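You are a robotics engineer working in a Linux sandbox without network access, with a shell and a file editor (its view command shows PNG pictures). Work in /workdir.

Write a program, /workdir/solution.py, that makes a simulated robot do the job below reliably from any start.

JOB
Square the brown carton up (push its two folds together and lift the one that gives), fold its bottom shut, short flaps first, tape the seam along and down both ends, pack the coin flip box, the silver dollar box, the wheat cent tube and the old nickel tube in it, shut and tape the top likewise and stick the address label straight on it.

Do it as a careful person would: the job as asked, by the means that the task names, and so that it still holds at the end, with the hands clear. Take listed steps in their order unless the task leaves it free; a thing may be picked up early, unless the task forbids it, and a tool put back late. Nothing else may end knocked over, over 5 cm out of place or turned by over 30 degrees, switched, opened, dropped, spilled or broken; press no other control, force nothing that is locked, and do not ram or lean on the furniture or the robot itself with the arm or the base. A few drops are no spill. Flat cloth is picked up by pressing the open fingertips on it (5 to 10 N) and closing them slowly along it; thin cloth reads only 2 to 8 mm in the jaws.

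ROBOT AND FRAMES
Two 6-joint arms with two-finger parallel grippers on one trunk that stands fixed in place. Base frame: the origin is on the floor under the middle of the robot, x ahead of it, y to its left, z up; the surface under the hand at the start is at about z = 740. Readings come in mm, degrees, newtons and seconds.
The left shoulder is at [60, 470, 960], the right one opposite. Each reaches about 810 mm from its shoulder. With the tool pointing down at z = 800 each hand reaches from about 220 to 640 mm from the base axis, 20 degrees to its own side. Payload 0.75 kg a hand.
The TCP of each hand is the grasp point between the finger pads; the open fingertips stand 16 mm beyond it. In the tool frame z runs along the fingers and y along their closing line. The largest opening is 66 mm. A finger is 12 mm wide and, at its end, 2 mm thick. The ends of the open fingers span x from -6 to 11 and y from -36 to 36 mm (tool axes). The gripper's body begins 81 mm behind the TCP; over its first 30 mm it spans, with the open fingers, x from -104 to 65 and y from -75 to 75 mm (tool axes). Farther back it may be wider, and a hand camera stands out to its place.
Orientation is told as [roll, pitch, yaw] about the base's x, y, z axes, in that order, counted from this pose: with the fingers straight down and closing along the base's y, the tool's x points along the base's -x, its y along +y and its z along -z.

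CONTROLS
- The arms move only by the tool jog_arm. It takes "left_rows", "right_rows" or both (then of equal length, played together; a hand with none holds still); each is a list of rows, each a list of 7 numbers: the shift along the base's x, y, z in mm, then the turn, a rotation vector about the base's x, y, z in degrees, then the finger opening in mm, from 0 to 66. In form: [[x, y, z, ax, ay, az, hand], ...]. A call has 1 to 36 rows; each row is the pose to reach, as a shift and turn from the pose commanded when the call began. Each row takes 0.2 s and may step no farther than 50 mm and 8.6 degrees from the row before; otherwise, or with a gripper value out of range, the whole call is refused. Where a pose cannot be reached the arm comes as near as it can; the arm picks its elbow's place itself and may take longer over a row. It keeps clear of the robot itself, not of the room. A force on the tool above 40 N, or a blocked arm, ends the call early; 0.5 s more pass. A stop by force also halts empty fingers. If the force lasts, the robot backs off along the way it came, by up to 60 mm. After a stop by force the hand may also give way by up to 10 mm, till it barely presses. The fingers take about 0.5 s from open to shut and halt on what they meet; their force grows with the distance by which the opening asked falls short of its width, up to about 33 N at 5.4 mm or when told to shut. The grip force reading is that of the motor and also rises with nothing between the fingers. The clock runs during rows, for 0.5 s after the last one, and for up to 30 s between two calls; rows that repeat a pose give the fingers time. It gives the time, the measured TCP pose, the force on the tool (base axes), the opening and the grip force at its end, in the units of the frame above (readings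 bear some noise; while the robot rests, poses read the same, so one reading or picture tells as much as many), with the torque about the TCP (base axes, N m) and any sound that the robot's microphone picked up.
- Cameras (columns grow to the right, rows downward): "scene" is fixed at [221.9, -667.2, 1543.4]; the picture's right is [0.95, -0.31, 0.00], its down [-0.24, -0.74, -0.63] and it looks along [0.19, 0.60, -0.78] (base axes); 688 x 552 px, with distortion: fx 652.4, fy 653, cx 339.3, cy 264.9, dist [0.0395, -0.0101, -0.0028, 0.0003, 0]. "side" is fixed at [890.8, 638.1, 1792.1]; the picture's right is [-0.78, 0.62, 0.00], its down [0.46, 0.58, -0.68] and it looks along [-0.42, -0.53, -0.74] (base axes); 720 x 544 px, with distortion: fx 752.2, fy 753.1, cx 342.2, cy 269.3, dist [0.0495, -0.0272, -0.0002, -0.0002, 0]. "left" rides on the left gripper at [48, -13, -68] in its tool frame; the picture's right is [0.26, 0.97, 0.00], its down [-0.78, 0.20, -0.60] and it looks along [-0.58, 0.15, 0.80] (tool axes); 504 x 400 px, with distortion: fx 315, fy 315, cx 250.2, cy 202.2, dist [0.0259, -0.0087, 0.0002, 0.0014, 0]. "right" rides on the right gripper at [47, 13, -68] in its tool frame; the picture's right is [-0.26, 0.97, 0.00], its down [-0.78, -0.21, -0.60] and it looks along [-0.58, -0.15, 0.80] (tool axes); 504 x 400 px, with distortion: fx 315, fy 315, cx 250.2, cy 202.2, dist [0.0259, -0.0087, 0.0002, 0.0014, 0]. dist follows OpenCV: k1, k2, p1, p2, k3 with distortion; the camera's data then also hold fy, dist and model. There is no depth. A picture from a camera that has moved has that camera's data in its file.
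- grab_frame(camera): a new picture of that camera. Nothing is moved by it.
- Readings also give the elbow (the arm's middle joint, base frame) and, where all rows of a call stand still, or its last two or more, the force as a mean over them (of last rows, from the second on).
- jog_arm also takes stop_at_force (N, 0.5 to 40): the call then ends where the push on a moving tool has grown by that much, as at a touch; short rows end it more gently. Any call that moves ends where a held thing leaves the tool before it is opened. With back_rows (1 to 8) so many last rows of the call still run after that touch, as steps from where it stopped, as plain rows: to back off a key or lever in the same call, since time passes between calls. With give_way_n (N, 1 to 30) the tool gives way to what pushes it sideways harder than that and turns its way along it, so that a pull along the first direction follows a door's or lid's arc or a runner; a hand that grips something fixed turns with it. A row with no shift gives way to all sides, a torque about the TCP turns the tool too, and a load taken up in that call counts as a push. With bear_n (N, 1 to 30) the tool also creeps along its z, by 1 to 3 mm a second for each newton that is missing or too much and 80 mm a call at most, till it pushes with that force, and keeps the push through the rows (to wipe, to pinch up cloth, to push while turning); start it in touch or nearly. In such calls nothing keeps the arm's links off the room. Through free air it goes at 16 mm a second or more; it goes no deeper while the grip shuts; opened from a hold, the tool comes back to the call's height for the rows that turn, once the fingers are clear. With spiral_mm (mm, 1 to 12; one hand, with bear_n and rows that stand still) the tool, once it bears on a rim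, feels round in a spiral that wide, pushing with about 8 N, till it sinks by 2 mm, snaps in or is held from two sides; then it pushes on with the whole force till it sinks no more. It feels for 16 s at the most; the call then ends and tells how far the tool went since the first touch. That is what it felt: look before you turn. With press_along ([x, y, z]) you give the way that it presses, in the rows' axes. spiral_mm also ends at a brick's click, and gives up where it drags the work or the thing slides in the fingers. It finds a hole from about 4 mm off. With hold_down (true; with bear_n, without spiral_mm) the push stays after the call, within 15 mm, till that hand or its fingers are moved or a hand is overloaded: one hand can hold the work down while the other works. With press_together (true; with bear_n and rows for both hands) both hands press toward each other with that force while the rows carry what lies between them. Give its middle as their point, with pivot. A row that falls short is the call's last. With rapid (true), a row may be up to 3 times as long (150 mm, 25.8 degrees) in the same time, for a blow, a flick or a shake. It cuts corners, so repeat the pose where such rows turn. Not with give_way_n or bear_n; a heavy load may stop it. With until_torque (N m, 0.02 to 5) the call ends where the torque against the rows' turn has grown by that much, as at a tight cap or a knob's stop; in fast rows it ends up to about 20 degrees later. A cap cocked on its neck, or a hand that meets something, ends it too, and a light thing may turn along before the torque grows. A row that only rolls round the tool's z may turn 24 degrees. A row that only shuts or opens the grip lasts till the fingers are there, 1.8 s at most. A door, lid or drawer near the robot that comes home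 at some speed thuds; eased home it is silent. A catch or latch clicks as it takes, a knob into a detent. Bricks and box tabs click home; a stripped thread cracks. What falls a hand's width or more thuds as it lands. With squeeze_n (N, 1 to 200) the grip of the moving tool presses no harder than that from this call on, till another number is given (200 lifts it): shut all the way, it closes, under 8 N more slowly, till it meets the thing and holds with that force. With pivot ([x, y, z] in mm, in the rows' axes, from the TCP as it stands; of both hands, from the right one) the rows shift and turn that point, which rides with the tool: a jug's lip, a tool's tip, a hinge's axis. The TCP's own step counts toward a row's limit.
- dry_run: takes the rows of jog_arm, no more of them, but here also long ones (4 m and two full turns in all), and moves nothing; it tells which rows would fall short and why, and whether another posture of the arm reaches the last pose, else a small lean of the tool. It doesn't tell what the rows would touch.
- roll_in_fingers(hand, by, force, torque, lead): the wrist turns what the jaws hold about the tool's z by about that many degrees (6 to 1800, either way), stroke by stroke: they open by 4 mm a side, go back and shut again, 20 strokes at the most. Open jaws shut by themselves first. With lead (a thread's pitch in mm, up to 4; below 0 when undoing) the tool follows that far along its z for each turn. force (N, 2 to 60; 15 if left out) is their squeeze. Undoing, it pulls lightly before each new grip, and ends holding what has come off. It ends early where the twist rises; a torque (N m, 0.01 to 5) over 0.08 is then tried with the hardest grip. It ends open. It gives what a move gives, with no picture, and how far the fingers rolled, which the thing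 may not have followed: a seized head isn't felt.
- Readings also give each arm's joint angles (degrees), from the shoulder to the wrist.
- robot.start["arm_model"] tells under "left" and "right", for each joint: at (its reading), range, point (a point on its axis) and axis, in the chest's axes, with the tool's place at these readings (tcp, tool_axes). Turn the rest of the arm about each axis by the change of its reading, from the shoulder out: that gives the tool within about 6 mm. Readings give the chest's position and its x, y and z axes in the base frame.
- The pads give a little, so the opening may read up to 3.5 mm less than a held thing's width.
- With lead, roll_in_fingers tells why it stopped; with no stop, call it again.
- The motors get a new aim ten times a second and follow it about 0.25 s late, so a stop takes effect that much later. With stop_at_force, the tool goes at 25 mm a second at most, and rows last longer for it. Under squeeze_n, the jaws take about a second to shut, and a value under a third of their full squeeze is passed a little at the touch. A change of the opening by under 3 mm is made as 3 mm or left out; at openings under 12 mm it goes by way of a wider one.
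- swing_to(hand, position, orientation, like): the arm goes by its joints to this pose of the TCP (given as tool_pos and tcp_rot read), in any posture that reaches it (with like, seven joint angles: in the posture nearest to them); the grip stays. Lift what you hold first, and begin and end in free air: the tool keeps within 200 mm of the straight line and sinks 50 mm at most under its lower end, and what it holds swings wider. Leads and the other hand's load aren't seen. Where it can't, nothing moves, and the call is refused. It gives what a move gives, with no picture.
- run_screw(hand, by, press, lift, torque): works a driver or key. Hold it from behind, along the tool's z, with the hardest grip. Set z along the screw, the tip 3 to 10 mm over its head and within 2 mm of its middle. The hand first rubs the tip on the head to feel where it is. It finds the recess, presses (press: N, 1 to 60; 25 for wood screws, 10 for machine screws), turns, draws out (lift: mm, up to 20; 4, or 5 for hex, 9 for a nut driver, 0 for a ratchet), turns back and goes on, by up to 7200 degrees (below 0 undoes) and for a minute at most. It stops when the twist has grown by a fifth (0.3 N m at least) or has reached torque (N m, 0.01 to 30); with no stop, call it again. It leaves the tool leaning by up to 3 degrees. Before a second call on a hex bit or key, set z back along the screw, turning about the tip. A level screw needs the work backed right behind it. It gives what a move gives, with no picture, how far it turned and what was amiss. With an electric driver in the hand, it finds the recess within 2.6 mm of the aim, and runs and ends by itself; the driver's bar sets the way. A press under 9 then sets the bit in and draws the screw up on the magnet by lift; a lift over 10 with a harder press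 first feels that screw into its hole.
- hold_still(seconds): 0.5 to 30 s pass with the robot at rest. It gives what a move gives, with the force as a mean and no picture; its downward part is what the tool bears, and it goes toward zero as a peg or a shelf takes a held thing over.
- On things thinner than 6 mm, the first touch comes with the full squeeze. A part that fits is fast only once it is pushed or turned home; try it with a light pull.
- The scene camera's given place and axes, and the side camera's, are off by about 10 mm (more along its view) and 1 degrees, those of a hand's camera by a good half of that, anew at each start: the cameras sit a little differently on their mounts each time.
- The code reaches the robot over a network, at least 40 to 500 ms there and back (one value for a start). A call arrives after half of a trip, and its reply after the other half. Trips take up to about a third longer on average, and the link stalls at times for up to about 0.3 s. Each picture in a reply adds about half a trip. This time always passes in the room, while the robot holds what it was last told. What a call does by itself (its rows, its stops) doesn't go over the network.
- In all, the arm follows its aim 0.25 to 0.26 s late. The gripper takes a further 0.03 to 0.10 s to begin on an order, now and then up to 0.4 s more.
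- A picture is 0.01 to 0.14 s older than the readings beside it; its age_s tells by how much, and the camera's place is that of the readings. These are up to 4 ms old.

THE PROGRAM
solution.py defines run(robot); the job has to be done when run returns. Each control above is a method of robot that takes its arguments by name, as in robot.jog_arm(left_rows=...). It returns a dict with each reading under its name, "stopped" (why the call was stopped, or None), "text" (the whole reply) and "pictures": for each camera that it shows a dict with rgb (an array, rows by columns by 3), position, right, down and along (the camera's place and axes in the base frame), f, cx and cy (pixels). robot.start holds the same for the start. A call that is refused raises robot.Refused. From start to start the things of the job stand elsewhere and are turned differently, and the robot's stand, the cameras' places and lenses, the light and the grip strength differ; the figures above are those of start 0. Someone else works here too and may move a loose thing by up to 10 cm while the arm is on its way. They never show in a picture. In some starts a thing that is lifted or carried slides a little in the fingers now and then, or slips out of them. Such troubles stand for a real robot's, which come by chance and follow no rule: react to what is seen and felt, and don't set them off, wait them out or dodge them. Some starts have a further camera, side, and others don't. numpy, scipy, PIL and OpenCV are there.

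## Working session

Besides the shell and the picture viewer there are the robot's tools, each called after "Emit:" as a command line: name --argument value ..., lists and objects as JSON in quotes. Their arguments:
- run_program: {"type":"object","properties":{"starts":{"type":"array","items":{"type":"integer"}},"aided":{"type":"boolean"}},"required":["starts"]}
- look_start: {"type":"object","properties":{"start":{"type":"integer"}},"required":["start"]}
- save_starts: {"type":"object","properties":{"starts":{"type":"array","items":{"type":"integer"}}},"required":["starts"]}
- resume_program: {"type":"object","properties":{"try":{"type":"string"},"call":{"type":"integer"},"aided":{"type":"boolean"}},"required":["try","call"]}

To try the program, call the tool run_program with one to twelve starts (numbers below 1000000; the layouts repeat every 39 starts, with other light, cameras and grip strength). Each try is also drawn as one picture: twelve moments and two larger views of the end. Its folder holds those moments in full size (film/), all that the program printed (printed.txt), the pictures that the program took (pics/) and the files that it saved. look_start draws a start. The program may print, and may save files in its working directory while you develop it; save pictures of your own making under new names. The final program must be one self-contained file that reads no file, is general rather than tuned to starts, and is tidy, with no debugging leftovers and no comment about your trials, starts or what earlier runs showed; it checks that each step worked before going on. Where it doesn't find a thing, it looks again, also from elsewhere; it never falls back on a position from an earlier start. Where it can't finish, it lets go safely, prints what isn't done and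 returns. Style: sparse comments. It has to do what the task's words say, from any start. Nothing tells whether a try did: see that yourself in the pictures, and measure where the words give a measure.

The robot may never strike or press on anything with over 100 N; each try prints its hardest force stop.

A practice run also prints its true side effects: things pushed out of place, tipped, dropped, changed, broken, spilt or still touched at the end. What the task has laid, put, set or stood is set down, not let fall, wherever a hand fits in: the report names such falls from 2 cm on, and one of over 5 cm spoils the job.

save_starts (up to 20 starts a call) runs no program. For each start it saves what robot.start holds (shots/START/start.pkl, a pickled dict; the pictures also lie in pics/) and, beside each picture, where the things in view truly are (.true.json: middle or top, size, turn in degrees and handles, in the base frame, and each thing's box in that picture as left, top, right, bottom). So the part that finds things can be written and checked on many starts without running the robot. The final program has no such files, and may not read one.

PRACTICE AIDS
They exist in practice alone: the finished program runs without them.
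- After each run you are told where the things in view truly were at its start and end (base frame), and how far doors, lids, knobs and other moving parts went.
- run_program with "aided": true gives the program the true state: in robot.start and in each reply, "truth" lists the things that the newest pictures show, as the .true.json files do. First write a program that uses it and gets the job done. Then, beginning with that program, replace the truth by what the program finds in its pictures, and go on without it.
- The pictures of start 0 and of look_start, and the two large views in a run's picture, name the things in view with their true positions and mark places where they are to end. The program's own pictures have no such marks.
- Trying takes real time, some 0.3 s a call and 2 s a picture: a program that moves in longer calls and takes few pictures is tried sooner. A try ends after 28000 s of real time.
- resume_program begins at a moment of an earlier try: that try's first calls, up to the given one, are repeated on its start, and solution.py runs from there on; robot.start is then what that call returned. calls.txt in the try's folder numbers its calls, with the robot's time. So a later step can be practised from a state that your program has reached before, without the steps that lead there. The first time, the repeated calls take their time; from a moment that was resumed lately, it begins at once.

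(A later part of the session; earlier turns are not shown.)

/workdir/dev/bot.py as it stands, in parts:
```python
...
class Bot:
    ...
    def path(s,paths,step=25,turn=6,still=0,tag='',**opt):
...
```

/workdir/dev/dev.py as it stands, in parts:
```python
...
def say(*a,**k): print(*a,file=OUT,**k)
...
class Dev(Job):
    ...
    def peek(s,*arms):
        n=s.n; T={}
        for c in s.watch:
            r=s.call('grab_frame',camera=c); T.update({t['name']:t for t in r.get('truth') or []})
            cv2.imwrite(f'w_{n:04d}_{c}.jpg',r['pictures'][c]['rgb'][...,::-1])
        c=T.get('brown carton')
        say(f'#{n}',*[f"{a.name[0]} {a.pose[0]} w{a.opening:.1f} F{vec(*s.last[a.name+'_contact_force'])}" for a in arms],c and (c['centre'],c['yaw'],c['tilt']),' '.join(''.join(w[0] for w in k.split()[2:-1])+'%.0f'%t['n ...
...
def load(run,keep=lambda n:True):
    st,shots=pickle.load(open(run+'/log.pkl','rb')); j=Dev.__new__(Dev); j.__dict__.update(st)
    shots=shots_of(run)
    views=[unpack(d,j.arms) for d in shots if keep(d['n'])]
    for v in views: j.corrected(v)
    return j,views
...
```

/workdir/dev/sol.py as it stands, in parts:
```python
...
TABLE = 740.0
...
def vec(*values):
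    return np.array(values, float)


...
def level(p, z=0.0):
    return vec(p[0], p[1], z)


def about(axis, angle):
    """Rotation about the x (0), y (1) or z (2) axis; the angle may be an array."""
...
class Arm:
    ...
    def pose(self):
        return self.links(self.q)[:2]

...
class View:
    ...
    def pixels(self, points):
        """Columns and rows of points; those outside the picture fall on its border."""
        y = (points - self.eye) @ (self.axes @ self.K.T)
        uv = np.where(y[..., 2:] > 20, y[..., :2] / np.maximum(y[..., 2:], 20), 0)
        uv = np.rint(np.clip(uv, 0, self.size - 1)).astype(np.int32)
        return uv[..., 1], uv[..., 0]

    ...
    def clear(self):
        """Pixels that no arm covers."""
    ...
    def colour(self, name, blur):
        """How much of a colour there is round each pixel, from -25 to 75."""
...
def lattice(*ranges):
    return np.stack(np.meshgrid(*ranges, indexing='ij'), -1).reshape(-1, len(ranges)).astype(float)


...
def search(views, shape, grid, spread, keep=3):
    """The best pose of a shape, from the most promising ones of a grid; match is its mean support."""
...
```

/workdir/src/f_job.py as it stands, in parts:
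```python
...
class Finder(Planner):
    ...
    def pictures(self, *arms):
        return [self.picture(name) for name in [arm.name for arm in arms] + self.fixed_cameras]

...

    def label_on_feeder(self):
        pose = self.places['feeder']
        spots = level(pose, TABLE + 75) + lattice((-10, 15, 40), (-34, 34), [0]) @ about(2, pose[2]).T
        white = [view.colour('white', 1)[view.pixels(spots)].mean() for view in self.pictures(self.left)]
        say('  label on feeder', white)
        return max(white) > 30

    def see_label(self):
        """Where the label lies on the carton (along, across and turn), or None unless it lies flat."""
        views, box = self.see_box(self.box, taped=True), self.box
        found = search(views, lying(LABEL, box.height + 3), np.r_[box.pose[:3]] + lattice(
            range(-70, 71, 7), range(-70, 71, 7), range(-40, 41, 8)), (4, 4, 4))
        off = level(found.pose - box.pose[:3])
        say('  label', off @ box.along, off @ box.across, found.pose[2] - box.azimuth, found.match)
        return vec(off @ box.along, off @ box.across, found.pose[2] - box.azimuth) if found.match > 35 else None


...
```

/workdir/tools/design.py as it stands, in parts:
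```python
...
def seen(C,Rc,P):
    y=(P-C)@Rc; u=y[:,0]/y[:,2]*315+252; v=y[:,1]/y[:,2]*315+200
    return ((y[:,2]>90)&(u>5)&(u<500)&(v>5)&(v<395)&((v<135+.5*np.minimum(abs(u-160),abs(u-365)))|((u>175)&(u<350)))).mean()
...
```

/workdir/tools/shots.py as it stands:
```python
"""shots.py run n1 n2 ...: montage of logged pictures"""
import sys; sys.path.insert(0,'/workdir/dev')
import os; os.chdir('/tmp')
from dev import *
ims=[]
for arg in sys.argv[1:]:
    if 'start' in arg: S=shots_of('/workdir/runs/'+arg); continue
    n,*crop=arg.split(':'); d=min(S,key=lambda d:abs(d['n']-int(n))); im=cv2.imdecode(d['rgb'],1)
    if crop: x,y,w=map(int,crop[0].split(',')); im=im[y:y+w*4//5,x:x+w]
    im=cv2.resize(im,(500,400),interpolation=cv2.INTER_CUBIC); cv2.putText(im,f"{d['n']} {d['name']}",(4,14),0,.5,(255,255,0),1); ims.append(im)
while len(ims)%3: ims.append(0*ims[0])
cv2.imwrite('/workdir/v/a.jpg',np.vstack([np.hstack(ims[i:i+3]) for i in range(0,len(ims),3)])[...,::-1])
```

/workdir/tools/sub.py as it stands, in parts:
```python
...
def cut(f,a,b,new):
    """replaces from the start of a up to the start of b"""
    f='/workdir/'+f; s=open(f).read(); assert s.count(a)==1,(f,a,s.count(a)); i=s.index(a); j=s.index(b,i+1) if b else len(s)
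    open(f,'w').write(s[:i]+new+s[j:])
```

```bash
cd /workdir; python3 - <<'E'
import pickle
f=open('runs/111_start142/shots.pkl','rb')
while f.peek(1):
    d=pickle.load(f)
    if 634<d['n']<660: print(d['n'],d['name'],end='; ')
E
echo; grep -a -h "label on feeder" runs/1*/out.txt | sed 's/np.float64//g' | cut -c1-100; python3 tools/shots.py 111_start142 638 639 640 644 645 646; cat src/b_see.py | sed -n 1,110p
```

```text
638 left; 639 scene; 640 side; 644 left; 645 scene; 646 side; 654 left; 655 scene; 656 side; 658 left; 
  label on feeder [(-12.5), (0.0), (-24.333333333333332)]
  label on feeder [(-12.5), (-22.5), (0.0)]
  label on feeder [(-12.5), (-25.0), (0.0)]
  label on feeder [(-12.5), (-16.0), (-8.333333333333334)]
  label on feeder [(0.0), (-25.0), (-25.0)]
  label on feeder [(-12.5), (-8.333333333333334), (-25.0)]
  label on feeder [(-12.5), (-9.5), (8.166666666666666)]
  label on feeder [(-12.5), (-2.8333333333333335), (-22.5)]
  label on feeder [(-12.5), (-3.8333333333333335), (0.0)]
  label on feeder [(-12.5), (-25.0), (40.833333333333336)]
  label on feeder [(-6.833333333333333), (0.0), (-25.0)]
  label on feeder [(-12.5), (6.0), (-25.0)]
  label on feeder [(-12.5), (-10.166666666666666), (-25.0)]
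  label on feeder [(-8.333333333333334), (-25.0), (-24.833333333333332)]
# ---------------------------------------------------------------- cameras

class View:
    """An undistorted picture, where it was taken from, and where the arms were."""

    BINS = 12

    def __init__(self, name, picture, rig):
        self.name = name
        self.K = np.array([[picture['f'], 0, picture['cx']], [0, picture.get('fy', picture['f']), picture['cy']], [0, 0, 1]])
        self.rgb = cv2.undistort(np.ascontiguousarray(picture['rgb']), self.K, vec(*picture.get('dist', [0] * 5)))
        self.size = vec(*self.rgb.shape[1::-1])
        self.arm = next((arm for arm in rig.arms if arm.name == name), None)
        self.postures = {arm: (arm.read, arm.opening) for arm in rig.arms}
        u, _, v = np.linalg.svd(np.stack([picture[k] for k in ('right', 'down', 'along')], 1))
        self.base = self.arm.read_pose if self.arm else (vec(*picture['position']), np.eye(3))
        self.mount = (picture['position'] - self.base[0]) @ self.base[1], self.base[1].T @ u @ v
        self.eye, self.axes = self.placed(np.zeros(12))
        self.wood = vec(190, 145, 100)
        self.cache = {}

    def placed(self, fix):
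        """The camera's pose, given six joint offsets and the shift and turn of its mount."""
        p, R = self.arm.links(self.postures[self.arm][0] + fix[:6])[:2] if self.arm else self.base
        return p + R @ (self.mount[0] + fix[6:9]), R @ turned(fix[9:]) @ self.mount[1]

    def pixels(self, points):
        """Columns and rows of points; those outside the picture fall on its border."""
        y = (points - self.eye) @ (self.axes @ self.K.T)
        uv = np.where(y[..., 2:] > 20, y[..., :2] / np.maximum(y[..., 2:], 20), 0)
        uv = np.rint(np.clip(uv, 0, self.size - 1)).astype(np.int32)
        return uv[..., 1], uv[..., 0]

    @property
    def clear(self):
        """Pixels that no arm covers."""
        if 'clear' not in self.cache:
            mask = np.zeros(self.rgb.shape[:2], np.uint8)
            mask[6:-6, 6:-6] = 1
            for arm, (read, opening) in self.postures.items():
                if arm is self.arm:
                    p, R = arm.links(read + arm.offset)[:2]
                    for s in (-1, 1):
                        corners = [(x, s * (opening / 2 + y), z) for xs, ys, z in FINGER_OUTLINE for x in xs for y in ys]
                        y = (p + np.array(corners) @ R.T - self.eye) @ (self.axes @ self.K.T)
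                        cv2.fillConvexPoly(mask, cv2.convexHull((y[:, :2] / np.maximum(y[:, 2:], 3)).astype(np.int32)), 0)
                    continue
                centres, radii = arm.balls(read + arm.offset, opening, loaded=False)
                for y, r in zip((centres - self.eye) @ (self.axes @ self.K.T), radii):
                    if y[2] > r:
                        cv2.circle(mask, (y[:2] / y[2]).astype(int).tolist(), int(r * self.K[0, 0] / y[2]), 0, -1)
            self.cache['clear'] = cv2.erode(mask, np.ones((5, 5)))
        return self.cache['clear']

    def edges(self, blur):
        """How much more clearly than usual an edge runs through each pixel, in each of BINS directions."""
        if blur not in self.cache:
            image = cv2.GaussianBlur(np.log(self.rgb + np.float32(20)), (0, 0), 0.9) @ CONTRASTS
            gx, gy = (cv2.Sobel(image, cv2.CV_32F, 1 - i, i, scale=1 / 8) for i in (0, 1))
            xx, xy, yy = (gx * gx).sum(2), (gx * gy).sum(2), (gy * gy).sum(2)
            normals = [(float(sin(a)), float(cos(a))) for a in np.arange(self.BINS) * 180 / self.BINS]
            across = [np.sqrt(np.maximum(s * s * xx - 2 * s * c * xy + c * c * yy, 0)) for s, c in normals]
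            grain, maps = np.median(across[0]), []
            for i, e in enumerate(across):
                sharp = np.maximum(e - 1.5 * across[i - self.BINS // 2] - 0.6 * cv2.GaussianBlur(e, (0, 0), 3) - 0.5 * grain, 0)
                sharp = 100 * sharp / (sharp + 0.008)
                maps.append((sharp - cv2.blur(sharp, (25, 25)) - 2) * self.clear)
            self.cache.update({b: np.array([blurred(m * b ** 0.5, b) for m in maps]) for b in (1, 2, 4)})
        return self.cache[blur]

    def colour(self, name, blur):
        """How much of a colour there is round each pixel, from -25 to 75."""
        if (name, blur) not in self.cache:
            smooth = cv2.GaussianBlur(self.rgb, (0, 0), 0.8) / self.wood.astype(np.float32)
            mask = (COLOURS[name](*np.moveaxis(smooth, 2, 0)) * np.float32(100) - 25) * self.clear
            self.cache[name, blur] = blurred(mask, blur + 0.5)
        return self.cache[name, blur]


def blurred(image, blur):
    """A blurred map as bytes, and at half size from a blur of 2 on."""
    if blur >= 2:
        image, blur = cv2.resize(image, [(n + 1) // 2 for n in image.shape[::-1]], interpolation=cv2.INTER_AREA), blur / 2
    return np.clip(np.rint(cv2.GaussianBlur(image, (0, 0), blur)), -127, 127).astype(np.int8)


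FINGER_OUTLINE = (((-7, 9), (-1, 3), 17), ((-13, 15), (-1, 9), -10), ((-31, 33), (-1, 23), -50))
CONTRASTS = np.array([[.33, 1, .5], [.34, -1, .5], [.33, 0, -1]], np.float32)
# Red, green and blue are taken relative to those of the table.
COLOURS = {'yellow': lambda r, g, b: (g > 1.15 * b) & (g > 0.97 * r) & (g > 0.55),
           'purple': lambda r, g, b: (b > 1.6 * g) & (r > 0.97 * g) & (b > 0.5),
           'blue': lambda r, g, b: (b > 2.25 * r) & (b > 1.5 * g) & (g > 1.15 * r) & (b > 0.6),
           'red': lambda r, g, b: (r > 1.4 * g) & (b > 0.85 * g) & (b < 1.9 * g) & (r > 0.45),
           'orange': lambda r, g, b: (r > 1.15 * g) & (b < 0.75 * g) & (r > 0.35),
           'plain': lambda r, g, b: ~COLOURS['orange'](r, g, b),
           'white': lambda r, g, b: (b > 1.3 * r) & (r > 0.75) & (g > r),
           'green': lambda r, g, b: (g > 1.15 * r) & (b < 1.35 * g) & (g < 0.95),
           'black': lambda r, g, b: (r < 0.55) & (g < 0.65)}


def feature_tracks(views):
    """Points seen in three or more views, as arrays of view, point and ray."""
    sift = cv2.SIFT_create(1500, contrastThreshold=0.015)
    rays, marks = [], []
    for view in views:
        keys, d = sift.detectAndCompute(cv2.cvtColor(view.rgb, cv2.COLOR_RGB2GRAY), view.clear)
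        rays.append((np.array([k.pt for k in keys]) - 0.25 - view.K[:2, 2]) / np.diag(view.K)[:2])
        marks.append(np.sqrt(d / d.sum(1, keepdims=True)))
    parent = {}
```

View /workdir/v/a.jpg

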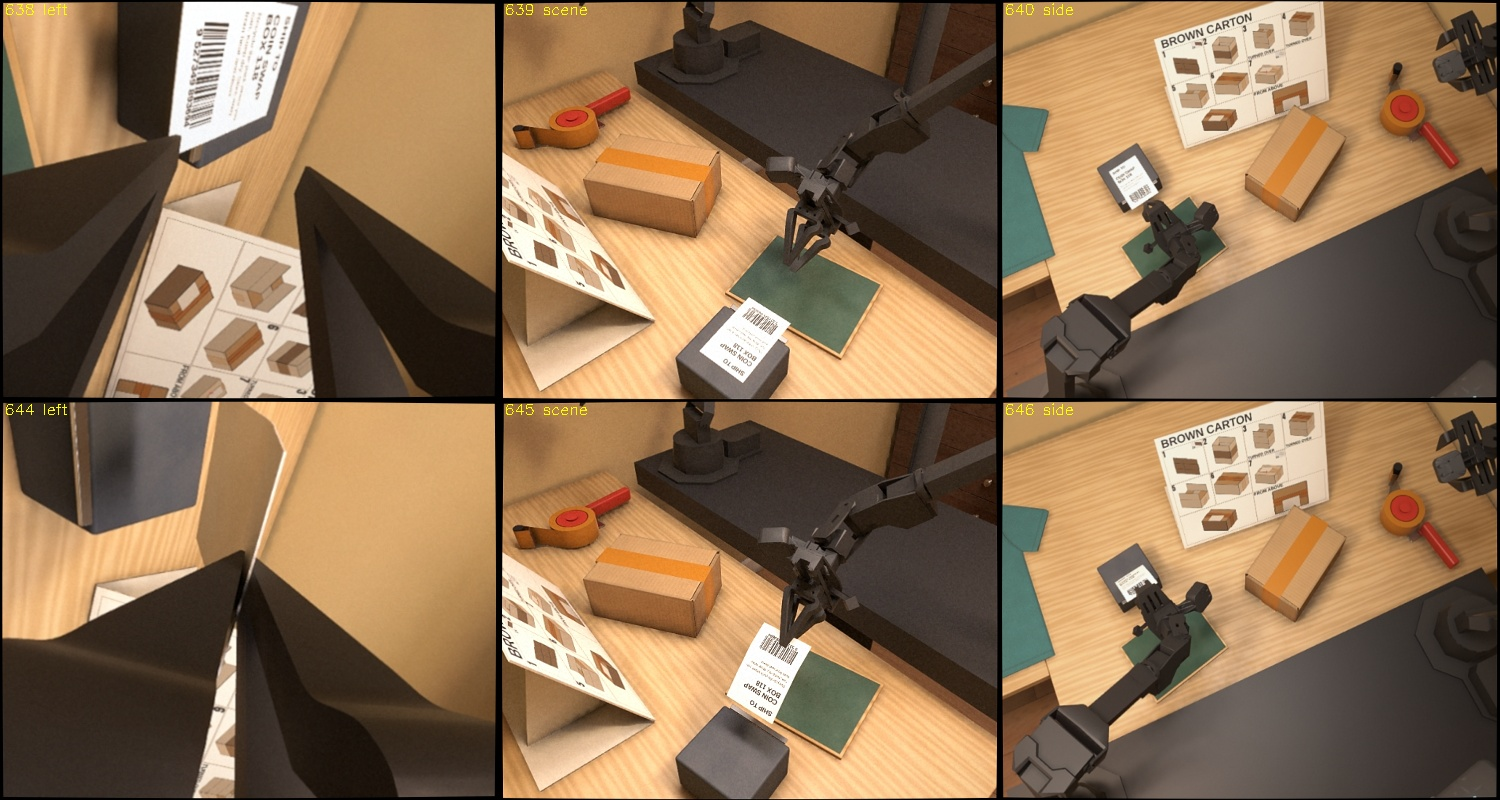

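```bash
cd /tmp; cat > /tmp/t2.py <<'E'
import pickle,sys,re,glob
sys.path.insert(0,'/workdir/dev')
from dev import *
for run in sorted(glob.glob('/workdir/runs/1[01]*')):
    if not os.path.exists(run+'/out.txt'): continue
    t=open(run+'/out.txt',errors='ignore').read()
    m=re.search(r'#(\d+) feeder \[([^\]]*)\][^\n]*\n  label on feeder',t)
    if not m: continue
    n=int(m[1]); pose=vec(*map(float,m[2].split()))
    j,V=load(run,lambda k:n-3<k<=n+7)
    spots=level(pose,TABLE+75)+lattice(range(-14,51,4),range(-30,31,4),[0])@about(2,pose[2]).T
    out=[]
    for v in V:
        px=v.pixels(spots); seen=v.clear[px]>0
        out.append(f"{'|' if v.name=='left' else ''}{v.name[:2]} s{seen.mean():.1f} w{(v.colour('white',1)[px][seen]>25).mean() if seen.any() else -1:.2f} b{(v.colour('black',1)[px][seen]>25).mean() if seen.any() else -1:.2f}")
    print(run[-12:],*out)
E
python3 /tmp/t2.py
```

```text
100_start119 |le s1.0 w1.00 b0.00 sc s0.0 w-1.00 b-1.00 si s1.0 w1.00 b0.00 |le s0.8 w0.00 b1.00 sc s0.0 w-1.00 b-1.00 si s1.0 w0.00 b0.46
100_start120 |le s1.0 w1.00 b0.00 sc s1.0 w1.00 b0.00 si s0.0 w-1.00 b-1.00 |le s0.8 w0.00 b1.00 sc s1.0 w0.02 b0.35 si s0.0 w-1.00 b-1.00
/100_start52 |le s1.0 w1.00 b0.00 sc s1.0 w1.00 b0.00 si s0.0 w-1.00 b-1.00 |le s0.7 w0.00 b1.00 sc s1.0 w0.00 b0.72 si s0.0 w-1.00 b-1.00
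106_start123 |le s1.0 w1.00 b0.00 sc s1.0 w1.00 b0.00 si s1.0 w1.00 b0.00 |le s0.7 w0.00 b1.00 sc s1.0 w0.03 b0.93 si s1.0 w0.16 b0.24
106_start133 |le s0.0 w1.00 b0.00 sc s1.0 w1.00 b0.00 si s1.0 w1.00 b0.00 |le s0.0 w-1.00 b-1.00 sc s1.0 w0.00 b0.70 si s1.0 w0.00 b0.32
/106_start74 |le s1.0 w1.00 b0.00 sc s1.0 w1.00 b0.00 si s1.0 w1.00 b0.00 |le s0.6 w0.00 b1.00 sc s1.0 w0.09 b0.34 si s1.0 w0.00 b0.98
111_start138 |le s0.9 w1.00 b0.00 sc s1.0 w1.00 b0.00 si s1.0 w1.00 b0.00 |le s0.6 w0.00 b1.00 sc s1.0 w0.06 b0.89 si s1.0 w0.27 b0.47
111_start140 |le s1.0 w1.00 b0.00 sc s0.0 w-1.00 b-1.00 si s1.0 w1.00 b0.00 |le s0.8 w0.00 b1.00 sc s0.0 w0.00 b0.50 si s1.0 w0.04 b0.43
111_start141 |le s0.9 w1.00 b0.00 sc s1.0 w1.00 b0.00 si s0.0 w-1.00 b-1.00 |le s0.7 w0.00 b1.00 sc s0.9 w0.06 b0.91 si s0.0 w-1.00 b-1.00
111_start142 |le s1.0 w1.00 b0.00 sc s1.0 w1.00 b0.00 si s1.0 w1.00 b0.00 |le s0.8 w0.00 b1.00 sc s1.0 w0.00 b0.40 si s1.0 w0.64 b0.00
111_start143 |le s0.3 w1.00 b0.00 sc s0.0 w-1.00 b-1.00 si s1.0 w1.00 b0.00 |le s0.0 w0.00 b1.00 sc s0.0 w-1.00 b-1.00 si s1.0 w0.00 b0.85
111_start144 |le s1.0 w1.00 b0.00 sc s1.0 w1.00 b0.00 si s1.0 w1.00 b0.00 |le s0.7 w0.00 b0.40 sc s1.0 w0.15 b0.35 si s1.0 w0.00 b0.80
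111_start146 |le s0.9 w1.00 b0.00 sc s1.0 w1.00 b0.00 si s1.0 w1.00 b0.00 |le s0.6 w0.00 b1.00 sc s0.3 w0.57 b0.32 si s1.0 w0.00 b0.60
111_start147 |le s0.8 w1.00 b0.00 sc s1.0 w1.00 b0.00 si s1.0 w1.00 b0.00 |le s0.5 w0.00 b1.00 sc s1.0 w0.00 b0.46 si s1.0 w0.00 b1.00
```

```bash
cd /workdir; cp -r src /tmp/src_bak9; python3 - <<'E'
import sys; sys.path.insert(0,'tools')
from sub import *
cut('src/f_job.py','    def label_on_feeder(self):','    def see_label(self):','''    def label_on_feeder(self):
        """One clear view of the bare feeder settles it, since the lifted label may cover the feeder in others."""
        pose = self.places['feeder']
        spots = level(pose, TABLE + 75) + lattice(range(-14, 51, 4), range(-30, 31, 4), [0]) @ about(2, pose[2]).T
        white = np.array([view.colour('white', 1)[view.pixels(spots)] for view in self.pictures(self.left)])
        say('  label on feeder', (white > 25).mean(1).round(2), (white < -10).mean(1).round(2))
        return (white > 25).mean(1).max() > 0.3 > (white < -10).mean(1).max()

''')
E
cat tools/sub.py; cat tools/gunview.py | head -30; cat tools/full.sh tools/res.sh tools/final.py
cd /tmp; cat > /tmp/t3.py <<'E'
import pickle,sys,re,glob
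sys.path.insert(0,'/workdir/dev')
from dev import *
j,V=load('/workdir/runs/111_start145',lambda k:203<k<=221)
print([(v.n,v.name) for v in V])
def ortho(v,z,x0=230,x1=600,y0=-780,y1=-430,s=0.5):
    P=lattice(np.arange(x0,x1,s),np.arange(y0,y1,s),[z]); r,c=v.pixels(P)
    return v.rgb[r,c].reshape(len(np.arange(x0,x1,s)),-1,3)
ims=[ortho(v,793) for v in V if v.name=='right'][:4]
cv2.imwrite('/workdir/v/a.jpg',np.vstack([np.hstack(ims[:2]),np.hstack(ims[2:4])])[...,::-1])
E
python3 /tmp/t3.py
```

```text
def sub(f,*pairs):
    f='/workdir/'+f; s=open(f).read()
    for a,b in zip(pairs[::2],pairs[1::2]):
        assert s.count(a)==1,(f,a,s.count(a)); s=s.replace(a,b)
    open(f,'w').write(s)
def cut(f,a,b,new):
    """replaces from the start of a up to the start of b"""
    f='/workdir/'+f; s=open(f).read(); assert s.count(a)==1,(f,a,s.count(a)); i=s.index(a); j=s.index(b,i+1) if b else len(s)
    open(f,'w').write(s[:i]+new+s[j:])
import sys,pickle; sys.path[:0]=['/workdir/dev','/workdir/tools']
from kin import *
from ortho import *
log=[e for e in pickle.load(open('runs/016_start0/log.pkl','rb')) if e['kind']=='pic']
def truecam(e):
    c=dict(e['pic']); h=e['cam']; L=e['last']
    p0,R0=np.array(L[h+'_tool_pos']),rpy(L[h+'_tcp_rot']); p1,R1=fk(h,e['q'][h]); T=R1@R0.T
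    c['position']=p1+T@(np.array(c['position'])-p0)
    for k in('right','down','along'): c[k]=T@np.array(c[k])
    return c
u=V(np.cos(16*D),np.sin(16*D),0); v=np.cross([0,0,1],u); H=V(379,-621,0)
outs=[]
for i,z,rng in((0,792,(-80,270,-50,100)),(1,792,(90,270,-50,70)),(1,742,(90,270,-50,70))):
    c=truecam(log[i]); res=.25 if i else .35
    U,W=np.meshgrid(np.arange(rng[0],rng[1],res),np.arange(rng[3],rng[2],-res))
    P=H+U[...,None]*u+W[...,None]*v+V(0,0,z); uv=proj(c,P).astype(np.float32)
    im=cv2.remap(c['rgb'],uv[...,0],uv[...,1],cv2.INTER_CUBIC)[...,::-1].copy()
    for x in range(rng[0]//20*20,rng[1],20):
        X=int((x-rng[0])/res); cv2.line(im,(X,0),(X,2000),(0,255,0),1); cv2.putText(im,str(x),(X+2,12),0,.4,(255,255,255))
    for y in range(rng[2]//20*20,rng[3],20):
        Y=int((rng[3]-y)/res); cv2.line(im,(0,Y),(2000,Y),(0,255,0),1); cv2.putText(im,str(y),(2,Y-2),0,.4,(255,255,255))
    outs.append(im)
b=np.hstack(outs[1:]); a=np.zeros((outs[0].shape[0],b.shape[1],3),np.uint8); a[:,:outs[0].shape[1]]=outs[0]
z=cv2.resize(log[2]['pic']['rgb'][30:140,230:340,::-1],(428,428),interpolation=cv2.INTER_CUBIC); a[:428,-428:]=z
cv2.imwrite('v/a.jpg',np.vstack([a,b]))
cd /workdir; python3 tools/build.py
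cat > solution.py <<X
import sys; sys.path.insert(0,'/workdir/dev')
from dev import *
def run(robot):
    j=Dev(robot); ${3:-pass}; j.go(${1:-0},${2:-99})
X
# res.sh run state first last [python]
cd /workdir; python3 tools/build.py
cat > solution.py <<X
import sys; sys.path.insert(0,'/workdir/dev')
from dev import *
def run(robot):
    j=resume(robot,'$1','$2'); ${5:-pass}; j.go($3,$4)
X
"""writes the self-contained solution.py"""
import re,glob,ast
src='\n\n'.join(open(f).read() for f in sorted(glob.glob('/workdir/src/[a-z]_*.py')))
lines=[l for l in src.split('\n') if not re.match(r'\s*say\(',l) and l.strip()!='z0 = right.tip[2]']
src='\n'.join(lines)
src=re.sub(r'except Failed as trouble:\n(\s+)(?!job\.)',r'except Failed:\n\1',src)
ast.parse(src); assert 'say(' not in src
open('/workdir/solution.py','w').write(src); print(len(lines),'lines')
[(204, 'right'), (206, 'right'), (207, 'scene'), (208, 'side'), (210, 'right'), (212, 'right'), (213, 'scene'), (214, 'side'), (217, 'right'), (219, 'right'), (220, 'scene'), (221, 'side')]
```

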